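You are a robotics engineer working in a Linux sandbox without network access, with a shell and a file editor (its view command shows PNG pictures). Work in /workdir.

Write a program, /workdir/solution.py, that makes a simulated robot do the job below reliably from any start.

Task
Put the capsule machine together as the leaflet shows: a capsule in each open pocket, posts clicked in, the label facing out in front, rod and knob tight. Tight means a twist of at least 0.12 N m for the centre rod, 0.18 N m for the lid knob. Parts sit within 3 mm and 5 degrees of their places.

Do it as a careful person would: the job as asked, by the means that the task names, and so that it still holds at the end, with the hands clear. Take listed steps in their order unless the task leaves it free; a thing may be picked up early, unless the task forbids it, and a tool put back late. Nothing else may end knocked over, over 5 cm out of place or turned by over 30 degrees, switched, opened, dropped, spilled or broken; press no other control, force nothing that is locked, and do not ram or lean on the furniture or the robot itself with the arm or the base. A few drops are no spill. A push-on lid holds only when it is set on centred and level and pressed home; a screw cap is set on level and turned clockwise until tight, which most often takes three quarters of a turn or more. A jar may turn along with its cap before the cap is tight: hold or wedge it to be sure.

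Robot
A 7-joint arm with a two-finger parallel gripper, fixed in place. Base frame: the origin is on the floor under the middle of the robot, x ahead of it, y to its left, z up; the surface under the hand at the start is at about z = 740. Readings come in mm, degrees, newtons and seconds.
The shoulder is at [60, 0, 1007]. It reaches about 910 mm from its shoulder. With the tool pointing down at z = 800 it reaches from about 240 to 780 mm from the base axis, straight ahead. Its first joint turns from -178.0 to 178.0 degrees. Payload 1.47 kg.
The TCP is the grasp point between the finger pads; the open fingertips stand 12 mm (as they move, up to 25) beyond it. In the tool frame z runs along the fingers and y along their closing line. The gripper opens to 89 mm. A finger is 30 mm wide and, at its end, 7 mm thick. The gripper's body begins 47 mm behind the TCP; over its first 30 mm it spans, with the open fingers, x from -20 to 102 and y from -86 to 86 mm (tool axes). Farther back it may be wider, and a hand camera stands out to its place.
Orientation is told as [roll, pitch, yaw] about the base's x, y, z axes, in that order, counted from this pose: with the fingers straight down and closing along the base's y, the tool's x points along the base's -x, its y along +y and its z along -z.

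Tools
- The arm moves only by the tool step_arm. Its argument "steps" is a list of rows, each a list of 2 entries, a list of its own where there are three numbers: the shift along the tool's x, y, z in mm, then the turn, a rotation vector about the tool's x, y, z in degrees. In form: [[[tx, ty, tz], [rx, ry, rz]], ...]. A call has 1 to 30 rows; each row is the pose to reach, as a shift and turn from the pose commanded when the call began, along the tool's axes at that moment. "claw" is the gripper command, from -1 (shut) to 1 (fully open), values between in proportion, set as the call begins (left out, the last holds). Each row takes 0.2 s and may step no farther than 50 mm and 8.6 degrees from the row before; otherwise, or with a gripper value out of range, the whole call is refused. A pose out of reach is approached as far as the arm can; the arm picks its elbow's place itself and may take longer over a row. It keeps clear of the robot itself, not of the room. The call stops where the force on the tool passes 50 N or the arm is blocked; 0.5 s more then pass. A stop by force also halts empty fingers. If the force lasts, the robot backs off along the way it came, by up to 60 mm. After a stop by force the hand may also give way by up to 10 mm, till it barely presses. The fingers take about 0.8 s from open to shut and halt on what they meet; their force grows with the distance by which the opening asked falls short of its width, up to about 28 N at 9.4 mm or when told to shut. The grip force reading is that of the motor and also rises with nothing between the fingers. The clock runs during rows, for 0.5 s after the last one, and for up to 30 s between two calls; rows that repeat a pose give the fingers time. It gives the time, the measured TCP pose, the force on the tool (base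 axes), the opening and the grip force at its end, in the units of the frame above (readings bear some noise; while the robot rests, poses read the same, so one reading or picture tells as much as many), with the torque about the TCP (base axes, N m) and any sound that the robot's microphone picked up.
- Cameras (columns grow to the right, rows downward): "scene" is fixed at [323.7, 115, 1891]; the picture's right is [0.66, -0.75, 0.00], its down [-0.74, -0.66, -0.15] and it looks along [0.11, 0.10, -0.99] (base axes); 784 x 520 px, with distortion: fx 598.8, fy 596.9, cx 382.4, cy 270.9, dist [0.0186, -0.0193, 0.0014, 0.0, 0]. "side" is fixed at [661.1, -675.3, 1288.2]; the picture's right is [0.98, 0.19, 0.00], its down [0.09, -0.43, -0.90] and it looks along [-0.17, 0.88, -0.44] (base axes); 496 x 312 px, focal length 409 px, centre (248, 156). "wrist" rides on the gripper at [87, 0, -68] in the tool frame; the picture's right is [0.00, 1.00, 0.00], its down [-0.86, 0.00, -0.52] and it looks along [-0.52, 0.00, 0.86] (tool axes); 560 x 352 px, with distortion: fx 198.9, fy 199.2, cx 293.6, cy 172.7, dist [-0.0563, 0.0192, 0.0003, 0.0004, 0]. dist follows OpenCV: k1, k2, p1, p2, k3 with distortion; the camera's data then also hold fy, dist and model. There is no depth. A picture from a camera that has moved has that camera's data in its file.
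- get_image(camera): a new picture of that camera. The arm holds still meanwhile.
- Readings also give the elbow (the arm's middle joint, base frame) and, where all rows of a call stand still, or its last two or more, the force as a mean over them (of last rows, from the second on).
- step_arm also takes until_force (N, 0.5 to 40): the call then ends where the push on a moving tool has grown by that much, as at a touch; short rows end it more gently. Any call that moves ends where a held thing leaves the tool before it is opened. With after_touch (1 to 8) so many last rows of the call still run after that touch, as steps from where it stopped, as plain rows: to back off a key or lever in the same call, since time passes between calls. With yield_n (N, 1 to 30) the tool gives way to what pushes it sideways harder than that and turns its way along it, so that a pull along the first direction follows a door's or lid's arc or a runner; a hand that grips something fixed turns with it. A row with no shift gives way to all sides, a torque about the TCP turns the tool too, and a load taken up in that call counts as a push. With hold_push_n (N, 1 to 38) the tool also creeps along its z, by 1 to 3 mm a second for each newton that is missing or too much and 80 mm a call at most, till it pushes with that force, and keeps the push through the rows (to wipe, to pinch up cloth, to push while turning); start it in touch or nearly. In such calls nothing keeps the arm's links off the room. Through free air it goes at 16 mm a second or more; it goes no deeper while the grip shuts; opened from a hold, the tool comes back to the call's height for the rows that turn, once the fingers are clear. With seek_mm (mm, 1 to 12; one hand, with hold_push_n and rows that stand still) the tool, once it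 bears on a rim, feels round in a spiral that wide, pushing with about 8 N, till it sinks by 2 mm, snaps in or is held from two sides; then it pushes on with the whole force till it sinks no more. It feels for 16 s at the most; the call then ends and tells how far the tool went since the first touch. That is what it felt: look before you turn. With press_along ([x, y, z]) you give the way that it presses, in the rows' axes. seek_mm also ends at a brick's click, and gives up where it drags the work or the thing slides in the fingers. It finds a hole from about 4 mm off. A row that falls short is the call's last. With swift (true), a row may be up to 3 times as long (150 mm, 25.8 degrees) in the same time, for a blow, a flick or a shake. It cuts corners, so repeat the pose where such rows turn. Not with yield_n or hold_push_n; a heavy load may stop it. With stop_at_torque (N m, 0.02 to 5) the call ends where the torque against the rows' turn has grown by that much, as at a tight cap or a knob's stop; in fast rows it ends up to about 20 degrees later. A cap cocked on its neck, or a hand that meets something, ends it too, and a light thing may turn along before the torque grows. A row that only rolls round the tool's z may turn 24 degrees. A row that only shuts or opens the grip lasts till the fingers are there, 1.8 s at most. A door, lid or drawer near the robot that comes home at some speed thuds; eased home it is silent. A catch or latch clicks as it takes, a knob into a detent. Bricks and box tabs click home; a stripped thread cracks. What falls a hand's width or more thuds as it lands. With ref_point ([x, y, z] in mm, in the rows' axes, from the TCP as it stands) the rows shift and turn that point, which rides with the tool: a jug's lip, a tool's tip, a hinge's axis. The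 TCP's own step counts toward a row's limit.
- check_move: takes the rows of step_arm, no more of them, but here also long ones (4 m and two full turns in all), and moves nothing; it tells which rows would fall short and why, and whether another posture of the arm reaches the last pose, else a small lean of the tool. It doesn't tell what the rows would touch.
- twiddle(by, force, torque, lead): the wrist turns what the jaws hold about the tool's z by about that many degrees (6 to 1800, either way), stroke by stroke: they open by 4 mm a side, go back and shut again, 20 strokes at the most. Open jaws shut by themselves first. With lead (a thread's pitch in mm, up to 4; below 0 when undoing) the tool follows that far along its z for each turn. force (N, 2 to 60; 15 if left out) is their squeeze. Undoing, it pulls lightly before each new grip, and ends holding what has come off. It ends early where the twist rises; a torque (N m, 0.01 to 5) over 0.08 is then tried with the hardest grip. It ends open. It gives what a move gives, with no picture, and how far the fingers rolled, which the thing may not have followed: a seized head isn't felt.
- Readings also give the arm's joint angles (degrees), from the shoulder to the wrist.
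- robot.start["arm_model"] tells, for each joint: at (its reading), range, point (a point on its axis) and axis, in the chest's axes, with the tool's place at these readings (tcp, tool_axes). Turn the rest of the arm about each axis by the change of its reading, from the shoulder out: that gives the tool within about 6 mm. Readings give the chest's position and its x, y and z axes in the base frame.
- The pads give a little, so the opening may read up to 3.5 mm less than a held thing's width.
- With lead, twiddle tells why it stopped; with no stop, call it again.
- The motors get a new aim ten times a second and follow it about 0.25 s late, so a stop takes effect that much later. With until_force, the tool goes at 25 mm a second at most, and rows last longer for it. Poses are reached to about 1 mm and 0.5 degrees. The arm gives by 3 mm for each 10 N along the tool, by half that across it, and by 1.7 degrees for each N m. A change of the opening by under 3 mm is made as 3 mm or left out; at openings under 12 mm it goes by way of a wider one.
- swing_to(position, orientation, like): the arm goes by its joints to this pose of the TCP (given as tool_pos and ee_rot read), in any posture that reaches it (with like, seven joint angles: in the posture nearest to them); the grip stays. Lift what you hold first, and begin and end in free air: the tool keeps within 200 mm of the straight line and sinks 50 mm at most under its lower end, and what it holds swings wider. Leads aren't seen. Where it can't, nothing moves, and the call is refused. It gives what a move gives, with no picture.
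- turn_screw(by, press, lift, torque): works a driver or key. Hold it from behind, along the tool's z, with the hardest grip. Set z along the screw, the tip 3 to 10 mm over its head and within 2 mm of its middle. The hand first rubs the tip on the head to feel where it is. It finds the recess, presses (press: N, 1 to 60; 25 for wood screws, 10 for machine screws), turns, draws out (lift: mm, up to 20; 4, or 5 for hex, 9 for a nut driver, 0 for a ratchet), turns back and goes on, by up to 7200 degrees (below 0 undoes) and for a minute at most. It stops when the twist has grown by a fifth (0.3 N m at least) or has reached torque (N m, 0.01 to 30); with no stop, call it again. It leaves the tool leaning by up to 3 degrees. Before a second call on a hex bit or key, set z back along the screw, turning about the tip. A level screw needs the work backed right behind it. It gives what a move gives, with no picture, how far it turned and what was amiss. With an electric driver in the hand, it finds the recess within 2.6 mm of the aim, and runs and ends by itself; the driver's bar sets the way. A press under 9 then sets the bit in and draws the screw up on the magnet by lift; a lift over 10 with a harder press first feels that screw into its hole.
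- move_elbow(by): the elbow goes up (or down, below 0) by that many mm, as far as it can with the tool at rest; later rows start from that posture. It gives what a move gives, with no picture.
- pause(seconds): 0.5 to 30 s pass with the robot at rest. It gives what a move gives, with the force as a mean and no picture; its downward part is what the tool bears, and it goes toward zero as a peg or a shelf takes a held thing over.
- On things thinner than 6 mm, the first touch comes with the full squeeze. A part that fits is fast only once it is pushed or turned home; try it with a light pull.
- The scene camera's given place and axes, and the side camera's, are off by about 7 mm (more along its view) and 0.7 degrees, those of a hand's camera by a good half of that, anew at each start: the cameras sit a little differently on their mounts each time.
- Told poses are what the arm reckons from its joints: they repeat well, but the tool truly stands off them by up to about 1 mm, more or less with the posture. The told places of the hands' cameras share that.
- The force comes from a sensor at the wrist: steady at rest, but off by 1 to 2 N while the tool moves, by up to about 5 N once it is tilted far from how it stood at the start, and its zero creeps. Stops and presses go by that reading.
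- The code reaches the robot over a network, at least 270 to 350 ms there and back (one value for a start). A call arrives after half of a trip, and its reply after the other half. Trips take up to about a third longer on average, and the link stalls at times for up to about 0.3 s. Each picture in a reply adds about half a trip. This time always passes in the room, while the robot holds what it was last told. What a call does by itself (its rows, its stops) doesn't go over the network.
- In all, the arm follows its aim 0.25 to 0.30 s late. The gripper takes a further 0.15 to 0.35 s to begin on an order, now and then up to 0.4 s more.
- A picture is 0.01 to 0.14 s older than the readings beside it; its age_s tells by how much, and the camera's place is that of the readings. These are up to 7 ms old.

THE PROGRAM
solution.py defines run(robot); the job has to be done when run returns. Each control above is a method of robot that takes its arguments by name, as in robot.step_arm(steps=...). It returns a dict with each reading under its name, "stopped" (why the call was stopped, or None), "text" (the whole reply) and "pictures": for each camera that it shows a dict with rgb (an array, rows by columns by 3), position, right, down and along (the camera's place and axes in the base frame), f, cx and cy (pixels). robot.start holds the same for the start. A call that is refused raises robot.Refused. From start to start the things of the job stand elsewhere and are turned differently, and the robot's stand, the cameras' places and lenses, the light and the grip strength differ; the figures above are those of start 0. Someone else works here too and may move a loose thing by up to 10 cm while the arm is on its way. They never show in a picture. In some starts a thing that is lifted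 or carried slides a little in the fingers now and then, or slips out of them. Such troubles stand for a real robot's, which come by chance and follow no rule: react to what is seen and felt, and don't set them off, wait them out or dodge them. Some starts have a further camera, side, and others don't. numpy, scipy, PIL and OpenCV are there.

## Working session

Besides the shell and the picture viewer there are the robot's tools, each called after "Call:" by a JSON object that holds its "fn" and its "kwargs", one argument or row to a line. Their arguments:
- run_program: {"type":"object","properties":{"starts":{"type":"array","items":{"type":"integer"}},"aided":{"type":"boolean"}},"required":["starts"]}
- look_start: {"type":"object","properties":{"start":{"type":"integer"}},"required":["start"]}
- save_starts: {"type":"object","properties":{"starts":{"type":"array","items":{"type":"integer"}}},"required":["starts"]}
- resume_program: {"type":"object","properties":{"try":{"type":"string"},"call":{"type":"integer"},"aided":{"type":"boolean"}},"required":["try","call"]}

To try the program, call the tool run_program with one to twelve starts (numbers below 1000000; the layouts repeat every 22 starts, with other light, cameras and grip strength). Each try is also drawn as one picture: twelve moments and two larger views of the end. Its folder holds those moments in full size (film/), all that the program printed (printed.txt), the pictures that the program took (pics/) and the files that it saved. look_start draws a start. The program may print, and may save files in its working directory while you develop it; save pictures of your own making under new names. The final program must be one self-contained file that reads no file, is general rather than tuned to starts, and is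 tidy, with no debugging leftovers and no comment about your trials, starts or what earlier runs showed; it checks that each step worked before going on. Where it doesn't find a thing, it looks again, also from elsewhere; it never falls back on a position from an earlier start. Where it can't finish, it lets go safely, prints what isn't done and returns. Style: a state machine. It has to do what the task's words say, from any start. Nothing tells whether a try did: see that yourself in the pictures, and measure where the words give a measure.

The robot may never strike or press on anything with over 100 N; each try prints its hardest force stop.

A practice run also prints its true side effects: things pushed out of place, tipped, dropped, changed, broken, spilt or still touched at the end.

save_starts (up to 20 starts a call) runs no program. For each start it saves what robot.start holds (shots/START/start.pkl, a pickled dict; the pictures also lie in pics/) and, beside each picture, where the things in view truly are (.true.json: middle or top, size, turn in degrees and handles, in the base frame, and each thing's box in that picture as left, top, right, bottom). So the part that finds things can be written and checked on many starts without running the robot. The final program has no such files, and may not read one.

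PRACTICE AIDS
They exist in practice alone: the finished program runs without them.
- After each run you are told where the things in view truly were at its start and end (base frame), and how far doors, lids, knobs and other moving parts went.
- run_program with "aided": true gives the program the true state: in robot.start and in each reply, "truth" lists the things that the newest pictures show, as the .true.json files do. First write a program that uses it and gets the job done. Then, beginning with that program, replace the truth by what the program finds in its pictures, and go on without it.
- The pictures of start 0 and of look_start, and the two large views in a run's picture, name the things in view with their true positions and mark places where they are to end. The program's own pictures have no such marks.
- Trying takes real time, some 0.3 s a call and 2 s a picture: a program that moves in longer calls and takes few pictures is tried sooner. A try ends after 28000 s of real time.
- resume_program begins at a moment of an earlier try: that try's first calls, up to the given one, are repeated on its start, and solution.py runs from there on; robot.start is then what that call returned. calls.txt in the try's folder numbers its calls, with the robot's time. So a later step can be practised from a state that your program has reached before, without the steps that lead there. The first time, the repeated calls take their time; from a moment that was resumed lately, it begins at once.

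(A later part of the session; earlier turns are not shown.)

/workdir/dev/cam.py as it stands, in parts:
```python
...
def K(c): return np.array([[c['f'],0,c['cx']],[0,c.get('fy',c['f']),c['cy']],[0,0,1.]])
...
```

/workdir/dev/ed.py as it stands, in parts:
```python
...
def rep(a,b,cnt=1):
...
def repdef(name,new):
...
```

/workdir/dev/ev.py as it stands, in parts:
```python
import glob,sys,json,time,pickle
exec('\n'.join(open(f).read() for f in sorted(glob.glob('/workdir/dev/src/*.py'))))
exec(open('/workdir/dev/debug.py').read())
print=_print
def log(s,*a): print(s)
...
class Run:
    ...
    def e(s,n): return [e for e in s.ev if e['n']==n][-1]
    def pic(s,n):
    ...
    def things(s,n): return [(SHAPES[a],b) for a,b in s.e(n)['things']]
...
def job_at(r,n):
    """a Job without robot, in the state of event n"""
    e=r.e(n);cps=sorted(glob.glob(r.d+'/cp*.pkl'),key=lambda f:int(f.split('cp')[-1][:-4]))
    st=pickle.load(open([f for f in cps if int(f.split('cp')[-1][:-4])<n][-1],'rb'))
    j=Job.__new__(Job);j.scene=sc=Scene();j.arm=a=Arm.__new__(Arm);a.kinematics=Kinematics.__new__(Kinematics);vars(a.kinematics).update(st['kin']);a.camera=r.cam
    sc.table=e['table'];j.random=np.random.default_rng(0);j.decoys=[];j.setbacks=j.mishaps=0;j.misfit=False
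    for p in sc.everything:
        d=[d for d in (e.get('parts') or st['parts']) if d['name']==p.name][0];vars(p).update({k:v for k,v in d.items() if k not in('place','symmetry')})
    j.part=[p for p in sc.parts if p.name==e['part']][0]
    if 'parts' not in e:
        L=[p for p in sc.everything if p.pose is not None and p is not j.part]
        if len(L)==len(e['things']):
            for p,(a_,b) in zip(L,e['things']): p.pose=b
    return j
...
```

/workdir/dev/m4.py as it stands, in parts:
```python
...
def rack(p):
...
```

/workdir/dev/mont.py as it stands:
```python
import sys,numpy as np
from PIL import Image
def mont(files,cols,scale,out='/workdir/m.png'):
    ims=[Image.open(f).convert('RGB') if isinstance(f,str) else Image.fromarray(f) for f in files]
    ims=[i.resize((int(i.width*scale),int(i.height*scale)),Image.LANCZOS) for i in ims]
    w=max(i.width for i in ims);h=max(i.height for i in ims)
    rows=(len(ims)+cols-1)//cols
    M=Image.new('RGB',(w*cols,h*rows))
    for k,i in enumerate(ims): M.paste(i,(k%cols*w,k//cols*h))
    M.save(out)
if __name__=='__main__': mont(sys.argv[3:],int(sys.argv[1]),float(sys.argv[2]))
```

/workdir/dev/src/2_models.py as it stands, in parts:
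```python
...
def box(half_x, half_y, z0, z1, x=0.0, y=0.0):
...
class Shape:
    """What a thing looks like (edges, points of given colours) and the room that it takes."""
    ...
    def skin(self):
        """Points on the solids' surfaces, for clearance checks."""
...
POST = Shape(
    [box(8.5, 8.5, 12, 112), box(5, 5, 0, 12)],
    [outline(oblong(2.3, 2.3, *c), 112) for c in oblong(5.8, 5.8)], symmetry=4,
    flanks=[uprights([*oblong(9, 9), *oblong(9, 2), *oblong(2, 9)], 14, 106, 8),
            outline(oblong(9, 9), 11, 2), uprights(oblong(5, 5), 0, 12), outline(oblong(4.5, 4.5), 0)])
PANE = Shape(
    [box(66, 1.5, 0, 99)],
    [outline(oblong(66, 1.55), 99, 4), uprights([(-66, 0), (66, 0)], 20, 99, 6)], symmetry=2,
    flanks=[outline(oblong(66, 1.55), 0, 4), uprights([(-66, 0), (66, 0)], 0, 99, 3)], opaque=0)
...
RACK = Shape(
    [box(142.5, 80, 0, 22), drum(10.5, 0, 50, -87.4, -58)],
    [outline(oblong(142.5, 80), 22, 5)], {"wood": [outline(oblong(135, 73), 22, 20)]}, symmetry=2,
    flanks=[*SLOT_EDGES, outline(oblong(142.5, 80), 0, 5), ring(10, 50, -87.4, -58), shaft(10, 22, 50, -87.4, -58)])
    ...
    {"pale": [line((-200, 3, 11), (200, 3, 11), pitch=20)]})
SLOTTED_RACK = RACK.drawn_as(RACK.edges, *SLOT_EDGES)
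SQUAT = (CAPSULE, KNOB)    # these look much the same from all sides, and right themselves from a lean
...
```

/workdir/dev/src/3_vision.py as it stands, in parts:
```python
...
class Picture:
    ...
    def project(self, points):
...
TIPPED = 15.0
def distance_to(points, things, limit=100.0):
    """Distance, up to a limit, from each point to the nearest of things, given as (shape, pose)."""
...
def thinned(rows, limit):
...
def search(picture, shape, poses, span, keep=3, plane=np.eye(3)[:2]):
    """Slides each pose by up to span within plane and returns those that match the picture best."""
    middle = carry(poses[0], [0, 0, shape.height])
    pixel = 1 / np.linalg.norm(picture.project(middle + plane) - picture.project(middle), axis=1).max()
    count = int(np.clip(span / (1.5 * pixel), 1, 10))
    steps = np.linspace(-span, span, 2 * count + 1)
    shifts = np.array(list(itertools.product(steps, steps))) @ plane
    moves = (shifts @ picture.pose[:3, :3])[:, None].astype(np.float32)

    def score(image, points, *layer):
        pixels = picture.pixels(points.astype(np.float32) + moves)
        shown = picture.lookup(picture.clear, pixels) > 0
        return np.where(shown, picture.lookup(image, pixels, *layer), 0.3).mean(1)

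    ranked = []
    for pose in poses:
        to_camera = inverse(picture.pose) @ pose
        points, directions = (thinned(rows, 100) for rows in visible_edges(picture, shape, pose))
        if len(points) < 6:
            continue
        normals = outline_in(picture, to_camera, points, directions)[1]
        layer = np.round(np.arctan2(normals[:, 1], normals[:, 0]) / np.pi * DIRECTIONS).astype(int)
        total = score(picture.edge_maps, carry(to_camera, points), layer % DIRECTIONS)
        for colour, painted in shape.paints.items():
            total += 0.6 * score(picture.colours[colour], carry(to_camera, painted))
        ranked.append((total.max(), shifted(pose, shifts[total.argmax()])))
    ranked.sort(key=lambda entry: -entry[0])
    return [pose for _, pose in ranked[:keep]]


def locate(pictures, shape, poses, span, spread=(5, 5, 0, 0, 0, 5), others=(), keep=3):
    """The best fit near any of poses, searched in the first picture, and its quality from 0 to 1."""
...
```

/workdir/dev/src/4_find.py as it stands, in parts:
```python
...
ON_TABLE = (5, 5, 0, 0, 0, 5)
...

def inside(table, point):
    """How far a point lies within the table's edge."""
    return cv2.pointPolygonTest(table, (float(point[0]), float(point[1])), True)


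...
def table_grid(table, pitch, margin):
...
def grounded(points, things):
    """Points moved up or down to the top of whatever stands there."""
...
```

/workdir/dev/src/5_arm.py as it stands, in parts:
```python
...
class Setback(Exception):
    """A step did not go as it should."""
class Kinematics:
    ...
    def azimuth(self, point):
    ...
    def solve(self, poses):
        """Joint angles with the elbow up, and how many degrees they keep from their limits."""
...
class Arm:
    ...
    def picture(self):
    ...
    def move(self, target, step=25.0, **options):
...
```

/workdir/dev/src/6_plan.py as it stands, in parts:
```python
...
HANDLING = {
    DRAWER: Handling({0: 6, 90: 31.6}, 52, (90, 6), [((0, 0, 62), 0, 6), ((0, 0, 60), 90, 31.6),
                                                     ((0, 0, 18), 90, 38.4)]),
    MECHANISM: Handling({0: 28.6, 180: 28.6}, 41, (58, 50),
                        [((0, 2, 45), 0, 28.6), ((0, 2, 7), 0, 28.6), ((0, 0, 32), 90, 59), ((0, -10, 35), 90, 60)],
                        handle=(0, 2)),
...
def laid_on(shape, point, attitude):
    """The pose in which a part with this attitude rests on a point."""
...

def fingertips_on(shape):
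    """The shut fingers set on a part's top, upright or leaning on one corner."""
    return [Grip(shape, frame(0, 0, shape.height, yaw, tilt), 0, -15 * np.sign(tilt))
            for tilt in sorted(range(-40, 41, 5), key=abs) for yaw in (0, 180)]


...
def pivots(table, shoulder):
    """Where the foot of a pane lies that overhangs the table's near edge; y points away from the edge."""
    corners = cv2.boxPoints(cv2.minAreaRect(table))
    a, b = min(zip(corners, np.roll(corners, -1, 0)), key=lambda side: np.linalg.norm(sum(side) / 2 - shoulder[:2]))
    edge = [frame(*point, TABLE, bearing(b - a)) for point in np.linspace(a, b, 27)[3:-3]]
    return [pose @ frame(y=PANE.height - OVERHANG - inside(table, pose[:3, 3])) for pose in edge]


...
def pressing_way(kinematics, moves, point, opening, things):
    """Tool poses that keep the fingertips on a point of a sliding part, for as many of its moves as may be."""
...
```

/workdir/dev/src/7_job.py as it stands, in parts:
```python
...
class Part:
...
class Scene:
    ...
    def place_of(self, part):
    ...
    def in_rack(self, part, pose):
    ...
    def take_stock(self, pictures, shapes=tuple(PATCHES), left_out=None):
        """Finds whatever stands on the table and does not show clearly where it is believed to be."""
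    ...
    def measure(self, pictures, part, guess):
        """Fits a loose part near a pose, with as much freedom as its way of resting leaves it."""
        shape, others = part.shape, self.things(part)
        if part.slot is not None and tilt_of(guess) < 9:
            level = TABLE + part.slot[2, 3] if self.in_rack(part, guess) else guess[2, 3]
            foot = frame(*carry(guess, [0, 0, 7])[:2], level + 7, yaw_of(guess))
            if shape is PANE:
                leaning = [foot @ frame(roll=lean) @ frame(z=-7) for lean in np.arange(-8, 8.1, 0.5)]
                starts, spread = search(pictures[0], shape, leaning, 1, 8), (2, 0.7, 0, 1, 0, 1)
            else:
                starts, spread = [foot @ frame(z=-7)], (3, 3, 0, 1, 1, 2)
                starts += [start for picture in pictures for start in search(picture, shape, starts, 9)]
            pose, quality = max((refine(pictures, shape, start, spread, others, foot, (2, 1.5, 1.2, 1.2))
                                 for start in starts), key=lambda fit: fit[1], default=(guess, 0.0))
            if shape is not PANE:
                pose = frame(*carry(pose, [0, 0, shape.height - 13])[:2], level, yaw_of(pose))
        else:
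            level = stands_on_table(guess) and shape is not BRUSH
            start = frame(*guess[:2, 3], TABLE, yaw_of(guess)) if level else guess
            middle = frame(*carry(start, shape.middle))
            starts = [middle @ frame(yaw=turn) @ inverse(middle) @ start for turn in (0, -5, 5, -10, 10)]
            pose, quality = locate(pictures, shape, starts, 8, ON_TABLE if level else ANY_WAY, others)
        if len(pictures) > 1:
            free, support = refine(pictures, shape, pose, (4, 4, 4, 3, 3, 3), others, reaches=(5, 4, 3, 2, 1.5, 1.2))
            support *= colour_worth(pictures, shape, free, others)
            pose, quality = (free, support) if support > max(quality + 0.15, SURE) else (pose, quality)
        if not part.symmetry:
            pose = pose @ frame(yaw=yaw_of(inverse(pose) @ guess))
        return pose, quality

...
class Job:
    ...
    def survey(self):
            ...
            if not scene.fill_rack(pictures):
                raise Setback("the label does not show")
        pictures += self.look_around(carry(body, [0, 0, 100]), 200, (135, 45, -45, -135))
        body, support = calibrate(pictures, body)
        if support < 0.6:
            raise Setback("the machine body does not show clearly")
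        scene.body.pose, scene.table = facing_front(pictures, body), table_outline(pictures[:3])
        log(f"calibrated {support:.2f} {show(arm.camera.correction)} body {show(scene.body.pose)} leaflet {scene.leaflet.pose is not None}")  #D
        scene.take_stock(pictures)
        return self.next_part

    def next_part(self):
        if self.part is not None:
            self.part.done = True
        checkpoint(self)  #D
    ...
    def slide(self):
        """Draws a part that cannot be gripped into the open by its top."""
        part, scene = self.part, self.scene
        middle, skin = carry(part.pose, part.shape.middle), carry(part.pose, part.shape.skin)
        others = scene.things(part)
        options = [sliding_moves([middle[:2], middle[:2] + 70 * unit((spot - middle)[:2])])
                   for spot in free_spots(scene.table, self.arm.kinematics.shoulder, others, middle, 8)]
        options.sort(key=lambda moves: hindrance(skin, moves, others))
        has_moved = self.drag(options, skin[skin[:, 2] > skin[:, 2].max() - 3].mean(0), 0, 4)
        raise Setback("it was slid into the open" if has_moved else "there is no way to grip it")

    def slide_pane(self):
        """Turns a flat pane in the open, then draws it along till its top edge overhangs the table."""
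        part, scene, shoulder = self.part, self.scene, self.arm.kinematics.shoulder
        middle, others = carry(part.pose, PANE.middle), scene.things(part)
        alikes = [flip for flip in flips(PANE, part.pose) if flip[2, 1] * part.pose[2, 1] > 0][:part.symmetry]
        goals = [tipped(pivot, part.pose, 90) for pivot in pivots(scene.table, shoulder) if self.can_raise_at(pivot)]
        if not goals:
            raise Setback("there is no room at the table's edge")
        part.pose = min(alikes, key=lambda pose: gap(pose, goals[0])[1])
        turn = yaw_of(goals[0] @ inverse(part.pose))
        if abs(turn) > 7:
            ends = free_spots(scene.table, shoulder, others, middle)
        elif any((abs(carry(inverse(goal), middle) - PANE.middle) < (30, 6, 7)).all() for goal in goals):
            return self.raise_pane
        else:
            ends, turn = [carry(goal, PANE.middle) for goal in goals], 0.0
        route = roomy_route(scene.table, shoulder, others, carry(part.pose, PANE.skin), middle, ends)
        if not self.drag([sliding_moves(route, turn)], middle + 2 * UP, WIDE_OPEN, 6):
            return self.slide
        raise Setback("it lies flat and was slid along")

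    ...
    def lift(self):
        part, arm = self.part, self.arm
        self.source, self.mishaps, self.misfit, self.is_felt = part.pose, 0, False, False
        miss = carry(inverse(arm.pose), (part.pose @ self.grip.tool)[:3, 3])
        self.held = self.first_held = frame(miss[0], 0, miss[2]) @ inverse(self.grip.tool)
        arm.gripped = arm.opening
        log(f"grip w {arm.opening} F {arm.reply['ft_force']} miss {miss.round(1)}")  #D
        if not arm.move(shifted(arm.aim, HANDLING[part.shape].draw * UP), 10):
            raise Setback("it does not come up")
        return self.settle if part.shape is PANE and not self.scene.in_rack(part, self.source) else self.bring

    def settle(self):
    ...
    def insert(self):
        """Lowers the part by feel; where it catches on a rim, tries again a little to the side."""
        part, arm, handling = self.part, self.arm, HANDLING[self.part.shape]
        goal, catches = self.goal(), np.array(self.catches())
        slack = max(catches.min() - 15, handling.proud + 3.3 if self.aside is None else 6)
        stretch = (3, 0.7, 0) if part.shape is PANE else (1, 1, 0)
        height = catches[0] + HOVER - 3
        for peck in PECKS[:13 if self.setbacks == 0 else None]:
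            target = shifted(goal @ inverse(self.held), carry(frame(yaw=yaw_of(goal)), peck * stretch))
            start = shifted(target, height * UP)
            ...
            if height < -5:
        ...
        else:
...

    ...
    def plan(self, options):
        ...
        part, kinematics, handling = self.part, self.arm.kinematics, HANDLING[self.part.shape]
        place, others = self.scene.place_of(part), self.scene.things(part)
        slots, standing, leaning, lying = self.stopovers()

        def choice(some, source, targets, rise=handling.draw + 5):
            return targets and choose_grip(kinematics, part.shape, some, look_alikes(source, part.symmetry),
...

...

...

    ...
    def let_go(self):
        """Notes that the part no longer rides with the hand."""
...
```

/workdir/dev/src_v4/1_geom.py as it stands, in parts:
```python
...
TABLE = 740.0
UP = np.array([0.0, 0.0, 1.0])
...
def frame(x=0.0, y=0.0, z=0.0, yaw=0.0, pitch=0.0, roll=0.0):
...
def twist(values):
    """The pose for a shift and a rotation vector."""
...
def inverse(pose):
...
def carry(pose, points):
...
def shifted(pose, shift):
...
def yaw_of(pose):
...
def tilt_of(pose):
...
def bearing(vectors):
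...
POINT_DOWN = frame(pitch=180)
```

```bash
cd /workdir; cat dev/src/1_geom.py | sed -n 1,99p | grep -A4 -E "^def (twist|between|gap|shifted)" | grep -v '^--' | head -30; cat > /tmp/e.py <<'E'
import sys;sys.path.insert(0,'/workdir/dev')
from ed import *
rep('''        if not part.symmetry:
            pose = pose @ frame(yaw=yaw_of(inverse(pose) @ guess))
''','''        if tilt_of(pose) > TIPPED:
            flat, support = locate(pictures, shape, [flattened(shape, pose, others)], 5, ON_TABLE, others)
            pose, quality = (flat, support) if support > quality - 0.08 else (pose, quality)
        if not part.symmetry:
            pose = pose @ frame(yaw=yaw_of(inverse(pose) @ guess))
''')
rep('''def fingertips_on(shape):''','''def flattened(shape, pose, things):
    """The nearest pose in which a part rests level on one of its sides."""
    side = max((*pose[:3, :3].T, *-pose[:3, :3].T), key=lambda axis: axis[2])
    turn = twist([0, 0, 0, *Rotation.align_vectors([UP], [side])[0].as_rotvec(degrees=True)])
    return laid_on(shape, grounded([carry(pose, shape.skin).mean(0)], things)[0], turn @ pose)


def fingertips_on(shape):''')
E
python3 /tmp/e.py; cat > /tmp/q5.py <<'E'
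import sys;sys.path.insert(0,'/workdir/dev')
from ev import *
for s in (101,103,104,105,106,108,111):
  r=Run(f'031_start{s}');E=[e for e in r.ev if e['tag']=='close' and 'post' in e['part'] and tilt_of(e['fits'][0][1])>20]
  for a,b in list(zip(E[::2],E[1::2]))[:3]:
    c=[e for e in r.ev if e['tag']=='confirm' and e['n']<a['n']][-1];j=job_at(r,a['n'])
    pose,q=j.scene.measure([r.pic(a['n']),r.pic(b['n'])],j.part,c['fits'][0][1])
    m=lambda p:carry(p,POST.middle).round(1)
    T=[np.array(t['centre']) for t in a['truth']+c['truth'] if 'post' in t['name']];T=[t for t in T if np.linalg.norm(t-m(pose))<15]
    print(s,a['n'],m(c['fits'][0][1]),m(a['fits'][0][1]),m(pose),round(q,2),round(abs(pose[2,:3]).max(),4),T[:1])
E
python3 /tmp/q5.py
```

```text
def twist(values):
    """The pose for a shift and a rotation vector."""
    pose = np.eye(4)
    pose[:3, :3] = cv2.Rodrigues(np.radians(np.asarray(values[3:6], float)))[0]
    pose[:3, 3] = values[:3]
def shifted(pose, shift):
    pose = pose.copy()
    pose[:len(shift), 3] += shift
    return pose

def gap(a, b):
    """Distance and angle between two poses."""
    return np.linalg.norm(a[:3, 3] - b[:3, 3]), np.linalg.norm(turn_of(inverse(a) @ b))


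def between(a, b, step, turn):
    """Poses on the straight way from a to b, no farther apart than step and turn."""
    distance, angle = gap(a, b)
    count = max(1, int(np.ceil(max(distance / step, angle / turn))))
    change = inverse(a) @ b
101 293 [570.3 -46.6 803.9] [569.7 -49.8 800.9] [569.7 -49.8 800.9] 0.49 0.9511 []
101 332 [597.3  57.2 749.6] [597.5  57.2 749.3] [597.7  57.2 748.5] 0.76 1.0 []
103 80 [358.3 406.  750.1] [354.5 407.4 752.2] [357.6 405.7 748.5] 0.81 1.0 []
103 272 [ 43.9 536.5 750. ] [ 43.8 536.1 749.2] [ 43.7 536.1 748.5] 0.81 1.0 []
105 143 [519.6  45.9 750.2] [519.4  45.5 749.5] [520.1  45.5 748.5] 0.7 1.0 [array([520.,  44., 749.])]
105 254 [421.9 112.5 772.5] [422.8 112.7 771.9] [419.8 109.1 748.5] 0.53 1.0 []
105 382 [614.8  26.4 749.6] [614.5  26.  748.8] [614.6  25.9 748.5] 0.82 1.0 [array([614.,  25., 749.])]
106 162 [273.6 446.  749.7] [273.6 445.9 754. ] [273.8 446.6 748.5] 0.87 1.0 [array([274., 447., 749.])]
106 466 [ 77.3 666.3 749.5] [ 76.9 665.8 749.3] [ 76.7 666.  748.5] 0.76 1.0 [array([ 77., 666., 749.])]
108 77 [498.5 -34.3 750.3] [498.6 -34.7 749.4] [498.6 -33.8 749.1] 0.79 0.9993 []
108 102 [498.5 -34.1 750.2] [498.6 -33.7 749.2] [498.6 -33.7 749.2] 0.81 0.9994 []
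108 127 [497.9 -34.5 751.7] [497.3 -36.5 748.6] [498.2 -33.7 748.5] 0.75 1.0 []
111 80 [280.8 412.5 750. ] [280.7 412.2 749.6] [280.9 412.2 748.5] 0.72 1.0 []
111 327 [319.5 438.1 749.1] [320.3 438.  750.8] [320.3 438.  748.5] 0.85 1.0 [array([321., 438., 749.])]
```

```bash
cd /workdir; cat > /tmp/e.py <<'E'
import sys;sys.path.insert(0,'/workdir/dev')
from ed import *
rep('''            pose, quality = (flat, support) if support > quality - 0.08 else (pose, quality)
''','''            if support > quality - 0.08 and np.linalg.norm(carry(flat - pose, shape.middle)) < 8:
                pose, quality = flat, support
''')
rep('''SLOTTED_RACK = RACK''','''SURROUNDINGS = Shape([box(200, 700, 0, 700, x=320)], opaque=0)    # past an end of the table, anything may stand
SLOTTED_RACK = RACK''')
rep('''def inside(table, point):''','''def table_sides(table):
    """The two corners of each side, in the order that has the table on the left; the ends come first."""
    corners = cv2.boxPoints(cv2.minAreaRect(table))
    return sorted(zip(corners, np.roll(corners, -1, 0)), key=lambda side: np.linalg.norm(side[1] - side[0]))


def inside(table, point):''')
rep('''    corners = cv2.boxPoints(cv2.minAreaRect(table))
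    a, b = min(zip(corners, np.roll(corners, -1, 0)), key=''','''    a, b = min(table_sides(table), key=''')
rep('''        scene.take_stock(pictures)
        return self.next_part
''','''        scene.take_stock(pictures)
        for a, b in table_sides(scene.table)[:2]:
            scene.everything.append(Part("surroundings", SURROUNDINGS))
            scene.everything[-1].pose = frame(*(a + b) / 2, TABLE, bearing(b - a) - 90)
        return self.next_part
''')
rep('''    pixel = 1 / np.linalg.norm(picture.project(middle + plane) - picture.project(middle), axis=1).max()
    count = int(np.clip(span / (1.5 * pixel), 1, 10))
''','''    scale = np.linalg.norm(picture.project(middle + plane) - picture.project(middle), axis=1).max()
    count = int(np.clip(span * scale / 1.5, 1, 10))
''')
rep("handling.proud + 3.3 if self.aside is None else 6)","handling.proud + 3.3)\n        if self.aside is not None:\n            slack = max(slack, 6 if self.scene.in_rack(part, goal) else 20)")
rep('''        if not arm.move(shifted(arm.aim, HANDLING[part.shape].draw * UP), 10):
            raise Setback("it does not come up")
        return self.settle if part.shape is PANE and not self.scene.in_rack(part, self.source) else self.bring
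''','''        in_rack, bearing_before = self.scene.in_rack(part, self.source), arm.reply["ft_force"][2]
        if in_rack and part.shape is PANE:    # it would wedge in its slot if it came up leaning
            waist = self.source @ frame(z=7)
            arm.move(frame(*waist[:3, 3], yaw_of(waist)) @ inverse(waist) @ arm.aim, 3)
        start = arm.aim
        if not arm.move(shifted(start, HANDLING[part.shape].draw * UP), 10):
            raise Setback("it does not come up")
        log(f"lifted F {arm.reply['ft_force']}")  #D
        if in_rack and arm.reply["ft_force"][2] < bearing_before - 3.5:
            arm.move(start, 4, until_force=12)
            self.let_go()
            raise Setback("it sticks in the rack")
        return self.settle if part.shape is PANE and not in_rack else self.bring
''')
rep('''        place, others = self.scene.place_of(part), self.scene.things(part)
        slots, standing, leaning''','''        place, others = self.scene.place_of(part), self.scene.things(part)
        others = [(shape, frame(*pose[:3, 3], yaw_of(pose)) if shape is PANE and tilt_of(pose) < 10 else pose)
                  for shape, pose in others]    # panes that lean in their slots give way
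        slots, standing, leaning''')
rep('''        has_moved = self.drag(options, skin[skin[:, 2] > skin[:, 2].max() - 3].mean(0), 0, 4)
''','''        top = skin[skin[:, 2] > skin[:, 2].max() - 3].mean(0)
        has_moved = not scene.in_rack(part, part.pose) and self.drag(options, top, 0, 4)
''')
repdef('roomy_route','''
def roomy_route(table, kinematics, things, skin, start, ends):
    """The route for a flat part's middle to one of ends that leaves most room to it, the hand and the arm."""
    grid = np.vstack([start, *ends, table_grid(table, 20, 25)])
    points = grid[:, None] + thinned(skin, 100) - start
    points[..., 2] = TABLE + 3
    reach = np.linalg.norm((grid - kinematics.shoulder)[:, :2], axis=1)
    joints = kinematics.solve([frame(*point) @ POINT_DOWN for point in grid])[0]
    room = np.min([distance_to(points, things, 25).min(1), [inside(table, point) / 2 for point in grid],
                   distance_to(grid + 120 * UP, things) - 45, kinematics.room(joints, things),
                   (reach - 200) / 2, (780 - reach) / 2], 0)
    steps = cdist(grid[:, :2], grid[:, :2])
    weights = (steps < 46) * (steps + 1) * (1 + (np.maximum(25 - room, 0) / 8) ** 4)
    costs, before = dijkstra(weights, indices=0, return_predecessors=True)
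    route = [1 + np.argmin(costs[1:len(ends) + 1])]
    while before[route[-1]] >= 0:
        route.append(before[route[-1]])
    return grid[route[::-1]]
''')
rep("route = roomy_route(scene.table, shoulder,","route = roomy_route(scene.table, self.arm.kinematics,")
E
python3 /tmp/e.py; python3 - <<'E'
import re
p='/workdir/dev/ev.py';s=open(p).read()
s=s.replace("    j.part=[p for p in sc.parts","    for a_,b in table_sides(sc.table)[:2]:\n        sc.everything.append(Part('surroundings',SURROUNDINGS));sc.everything[-1].pose=frame(*(a_+b)/2,TABLE,bearing(b-a_)-90)\n    j.part=[p for p in sc.parts");open(p,'w').write(s)
E
cat > dev/t13.py <<'E'
# replay the flat-pane plans of a batch with perfect drags, the early parts being in the machine
import sys;sys.path.insert(0,'/workdir/dev')
from ev import *
import ev
ev.log=lambda *a:None
for s in sys.argv[1:]:
  r=Run(s.replace('_','_start'));seen=set()
  for e in r.ev:
    if e['tag']=='confirm' and 'pane' in e['part'] and e['part'] not in seen and e['fits'] and abs(e['fits'][0][1][2,1])>.7:
      seen.add(e['part']);j=job_at(r,e['n']);sc=j.scene;p=j.part;p.pose=e['fits'][0][1];K=j.arm.kinematics
      for o in sc.parts[:sc.parts.index(p)]: o.seated=True
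      out=f'{s} {p.name} {carry(p.pose,PANE.middle).round()}'
      if len(seen)==1: out+=f' fence {distance_to(sc.rack.pose[None,:3,3],[(o.shape,o.pose) for o in sc.everything[-2:]],999)[0]:.0f}'
      def drag(options,top,opening,push):
          global out
          tools=next(filter(len,(pressing_way(K,m,top,opening,sc.things(p)) for m in options)),None)
          if tools is None: out+=' none';return False
          out+=f' {len(tools)}/{len(options[0])}'+('' if opening else 's');p.pose=tools[-1]@inverse(tools[0])@p.pose
          if distance_to(carry(p.pose,PANE.middle)[None]*[1,1,0]+[0,0,745],sc.things(p))[0]>30: p.pose=flattened(PANE,p.pose,[])
          return True
      j.drag=drag
      for k in range(7):
          try:
              st=j.slide_pane()
              if st==j.raise_pane: out+=f' RAISE at az {K.azimuth(p.pose[:3,3]):.0f} r {np.linalg.norm((p.pose[:3,3]-K.shoulder)[:2]):.0f}';break
              st()
          except Setback as t:
              if 'slid' not in str(t): out+=' '+str(t);break
      print(out,flush=True)
E
(python3 dev/t13.py 031_10{0,1,2,3,4,5} > /tmp/a.txt 2>&1 &  python3 dev/t13.py 031_1{06,07,08,09,10,11} > /tmp/b.txt 2>&1; wait); cat /tmp/a.txt /tmp/b.txt
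```

```text
031_100 front pane [317. 394. 759.] fence 396 24/24 44/54 11/11 RAISE at az 3 r 462
031_100 plain pane 2 [338. 529. 759.] 39/39 41/41 RAISE at az 85 r 453
031_100 plain pane 3 [424. 574. 757.] 35/35 45/45 RAISE at az 85 r 453
031_101 plain pane 1 [447.  48. 750.] fence 382 51/51 52/52 RAISE at az 52 r 379
031_101 plain pane 2 [773. 258. 744.] 86/86 RAISE at az 52 r 378
031_101 plain pane 3 [635. 255. 763.] 51/51 53/53 RAISE at az 52 r 379
031_102 plain pane 1 [561. -54. 744.] fence 388 32/32 22/48 5/27 none 7/7s 8/30 none 7/7s 8/30
031_102 plain pane 3 [459. 167. 765.] 58/58 20/46 5/27 none 7/7s 8/30 none 7/7s 8/30
031_103 plain pane 1 [432. 516. 759.] fence 404 50/50 36/36 RAISE at az 85 r 454
031_103 plain pane 3 [370. 394. 749.] 20/20 34/34 RAISE at az 85 r 454
031_104 plain pane 3 [361. 561. 766.] fence 426 51/51 55/55 RAISE at az 76 r 464
031_105 front pane [454.  40. 750.] fence 393 50/50 56/56 RAISE at az 47 r 412
031_105 plain pane 1 [674. -80. 754.] 25/25 57/57 RAISE at az 47 r 412
031_105 plain pane 2 [610.  79. 746.] 30/30 56/56 RAISE at az 47 r 412
031_105 plain pane 3 [553.  94. 744.] 7/7 44/44 RAISE at az 47 r 412
031_106 plain pane 3 [370. 565. 765.] fence 404 49/80 32/32 RAISE at az 2 r 608
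031_107 front pane [399. 486. 756.] fence 413 23/23 41/41 RAISE at az 76 r 463
031_107 plain pane 3 [479. 516. 746.] 41/41 45/45 RAISE at az 76 r 463
031_108 plain pane 1 [630. -59. 744.] fence 389 26/41 18/18 27/77 51/51 RAISE at az -63 r 616
031_108 plain pane 2 [618.  70. 756.] 17/17 29/79 51/51 RAISE at az -63 r 616
031_108 plain pane 3 [626.  57. 746.] 40/40 26/76 51/51 RAISE at az -63 r 616
031_109 plain pane 2 [811. 231. 744.] fence 431 none 6/7s none 7/7s 20/20 43/43 RAISE at az 53 r 379
031_109 plain pane 3 [633. 218. 791.] 52/52 43/43 RAISE at az 53 r 380
031_110 front pane [219. 349. 761.] fence 409 68/70 39/39 RAISE at az 85 r 451
031_110 plain pane 1 [548. 475. 743.] 51/51 50/50 RAISE at az 85 r 453
031_110 plain pane 2 [348. 528. 758.] 24/24 32/32 RAISE at az 85 r 453
031_110 plain pane 3 [425. 533. 744.] 41/41 33/33 RAISE at az 85 r 453
031_111 front pane [373. 579. 759.] fence 377 81/81 52/52 RAISE at az 85 r 453
031_111 plain pane 3 [372. 642. 765.] 48/48 48/48 RAISE at az 85 r 453
```

```bash
cd /workdir; ls; ls dev dev/src; wc -l dev/src/*; cat dev/mk.sh; cat dev/x3.py
```

```text
dev
m.png
m2.png
pics
runs
shots
solution.py
start0
summ.py
dev:
a.py
b0.py
build.py
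cal0.npy
cam.py
crop.py
debug.py
ed.py
ev.py
fl.py
kin.py
leaflet.png
lg.sh
lg2.sh
lib0.py
m1.py
m2.py
m3.py
m4.py
m5.py
m6.py
m7.py
m8.py
meas.py
mk.sh
mont.py
names.py
ov.py
p0.pkl
sec.sh
sl.py
slips.py
sr.py
src
src_v1
src_v2
src_v3
src_v4
t1.py
t10.py
t11.py
t12.py
t13.py
t2.py
t3.py
t4.py
t5.py
t6.py
t7.py
t8.py
t9.py
tr.py
truth.py
tt.py
why.py
x1.py
x2.py
x3.py

dev/src:
1_geom.py
2_models.py
3_vision.py
4_find.py
5_arm.py
6_plan.py
7_job.py
    99 dev/src/1_geom.py
   241 dev/src/2_models.py
   346 dev/src/3_vision.py
   236 dev/src/4_find.py
   251 dev/src/5_arm.py
   229 dev/src/6_plan.py
   919 dev/src/7_job.py
  2321 total
#!/bin/bash
# mk.sh "CFG dict" seed build-args...
cd /workdir; (echo "CFG=$1;SEED=$2"; cat dev/x3.py) > /tmp/x.py; shift; shift; python3 dev/build.py add=/tmp/x.py "$@"
# dev harness: lets go of parts on purpose, to practise the recoveries.  CFG: name fragment -> (chance, modes)
_lift=Job.lift;_follow=Arm.follow;HS=dict(budget=None,done={},rng=None)
def lift(s):
    if HS['rng'] is None: HS['rng']=np.random.default_rng(int(np.asarray(SPY.start['pictures']['scene']['rgb']).sum())+SEED)
    rng=HS['rng'];HS['budget']=None;c=[v for k,v in CFG.items() if k in s.part.name]
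    if c and not HS['done'].get(s.part.name):
        HS['done'][s.part.name]=1
        if rng.random()<c[0][0]:
            mode=rng.choice(c[0][1]);log('FORCED '+mode)
            if mode=='flat':
                _lift(s);a=s.arm;sp=free_spots(s.scene.table,a.kinematics.shoulder,s.scene.things(s.part),s.part.pose[:3,3])
                for k in range(200):
                    pose=laid_on(s.part.shape,sp[rng.integers(3)]+3*UP,frame(yaw=rng.uniform(0,360),roll=rng.choice([-25,25])))
                    if best_station(a.kinematics,[pose],s.grip,60,40,s.scene.things(s.part))[1] is not None: break
                a.travel(pose@inverse(s.held),s.scene.things(s.part),carry(s.held,s.part.shape.skin))
                a.set_jaws(60);a.move(a.aim@frame(z=-60));a.set_jaws(0)
            HS['budget']=[mode,rng.uniform(s.grip.depth+3,150) if mode=='rise' else rng.uniform(.1,.75)*np.linalg.norm((s.goal()-s.part.pose)[:2,3]),s.arm.aim]
    return _lift(s)
def follow(a,poses,opening=None,**o):
    b=HS['budget']
    if b and a.gripped and opening is None:
        for i,p in enumerate(poses):
            d=(p-b[2])[:3,3];h=np.linalg.norm(d[:2])
            if (d[2]>b[1] or h>15) if b[0]=='rise' else h>b[1]:
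                HS['budget']=None;_follow(a,poses[:i+1]);log(f'DROP up {d[2]:.0f} side {h:.0f}');a.set_jaws(max(a.opening+8,14));a.set_jaws(0);return _follow(a,poses[i:],opening,**o)
    return _follow(a,poses,opening,**o)
Job.lift=lift;Arm.follow=follow
```

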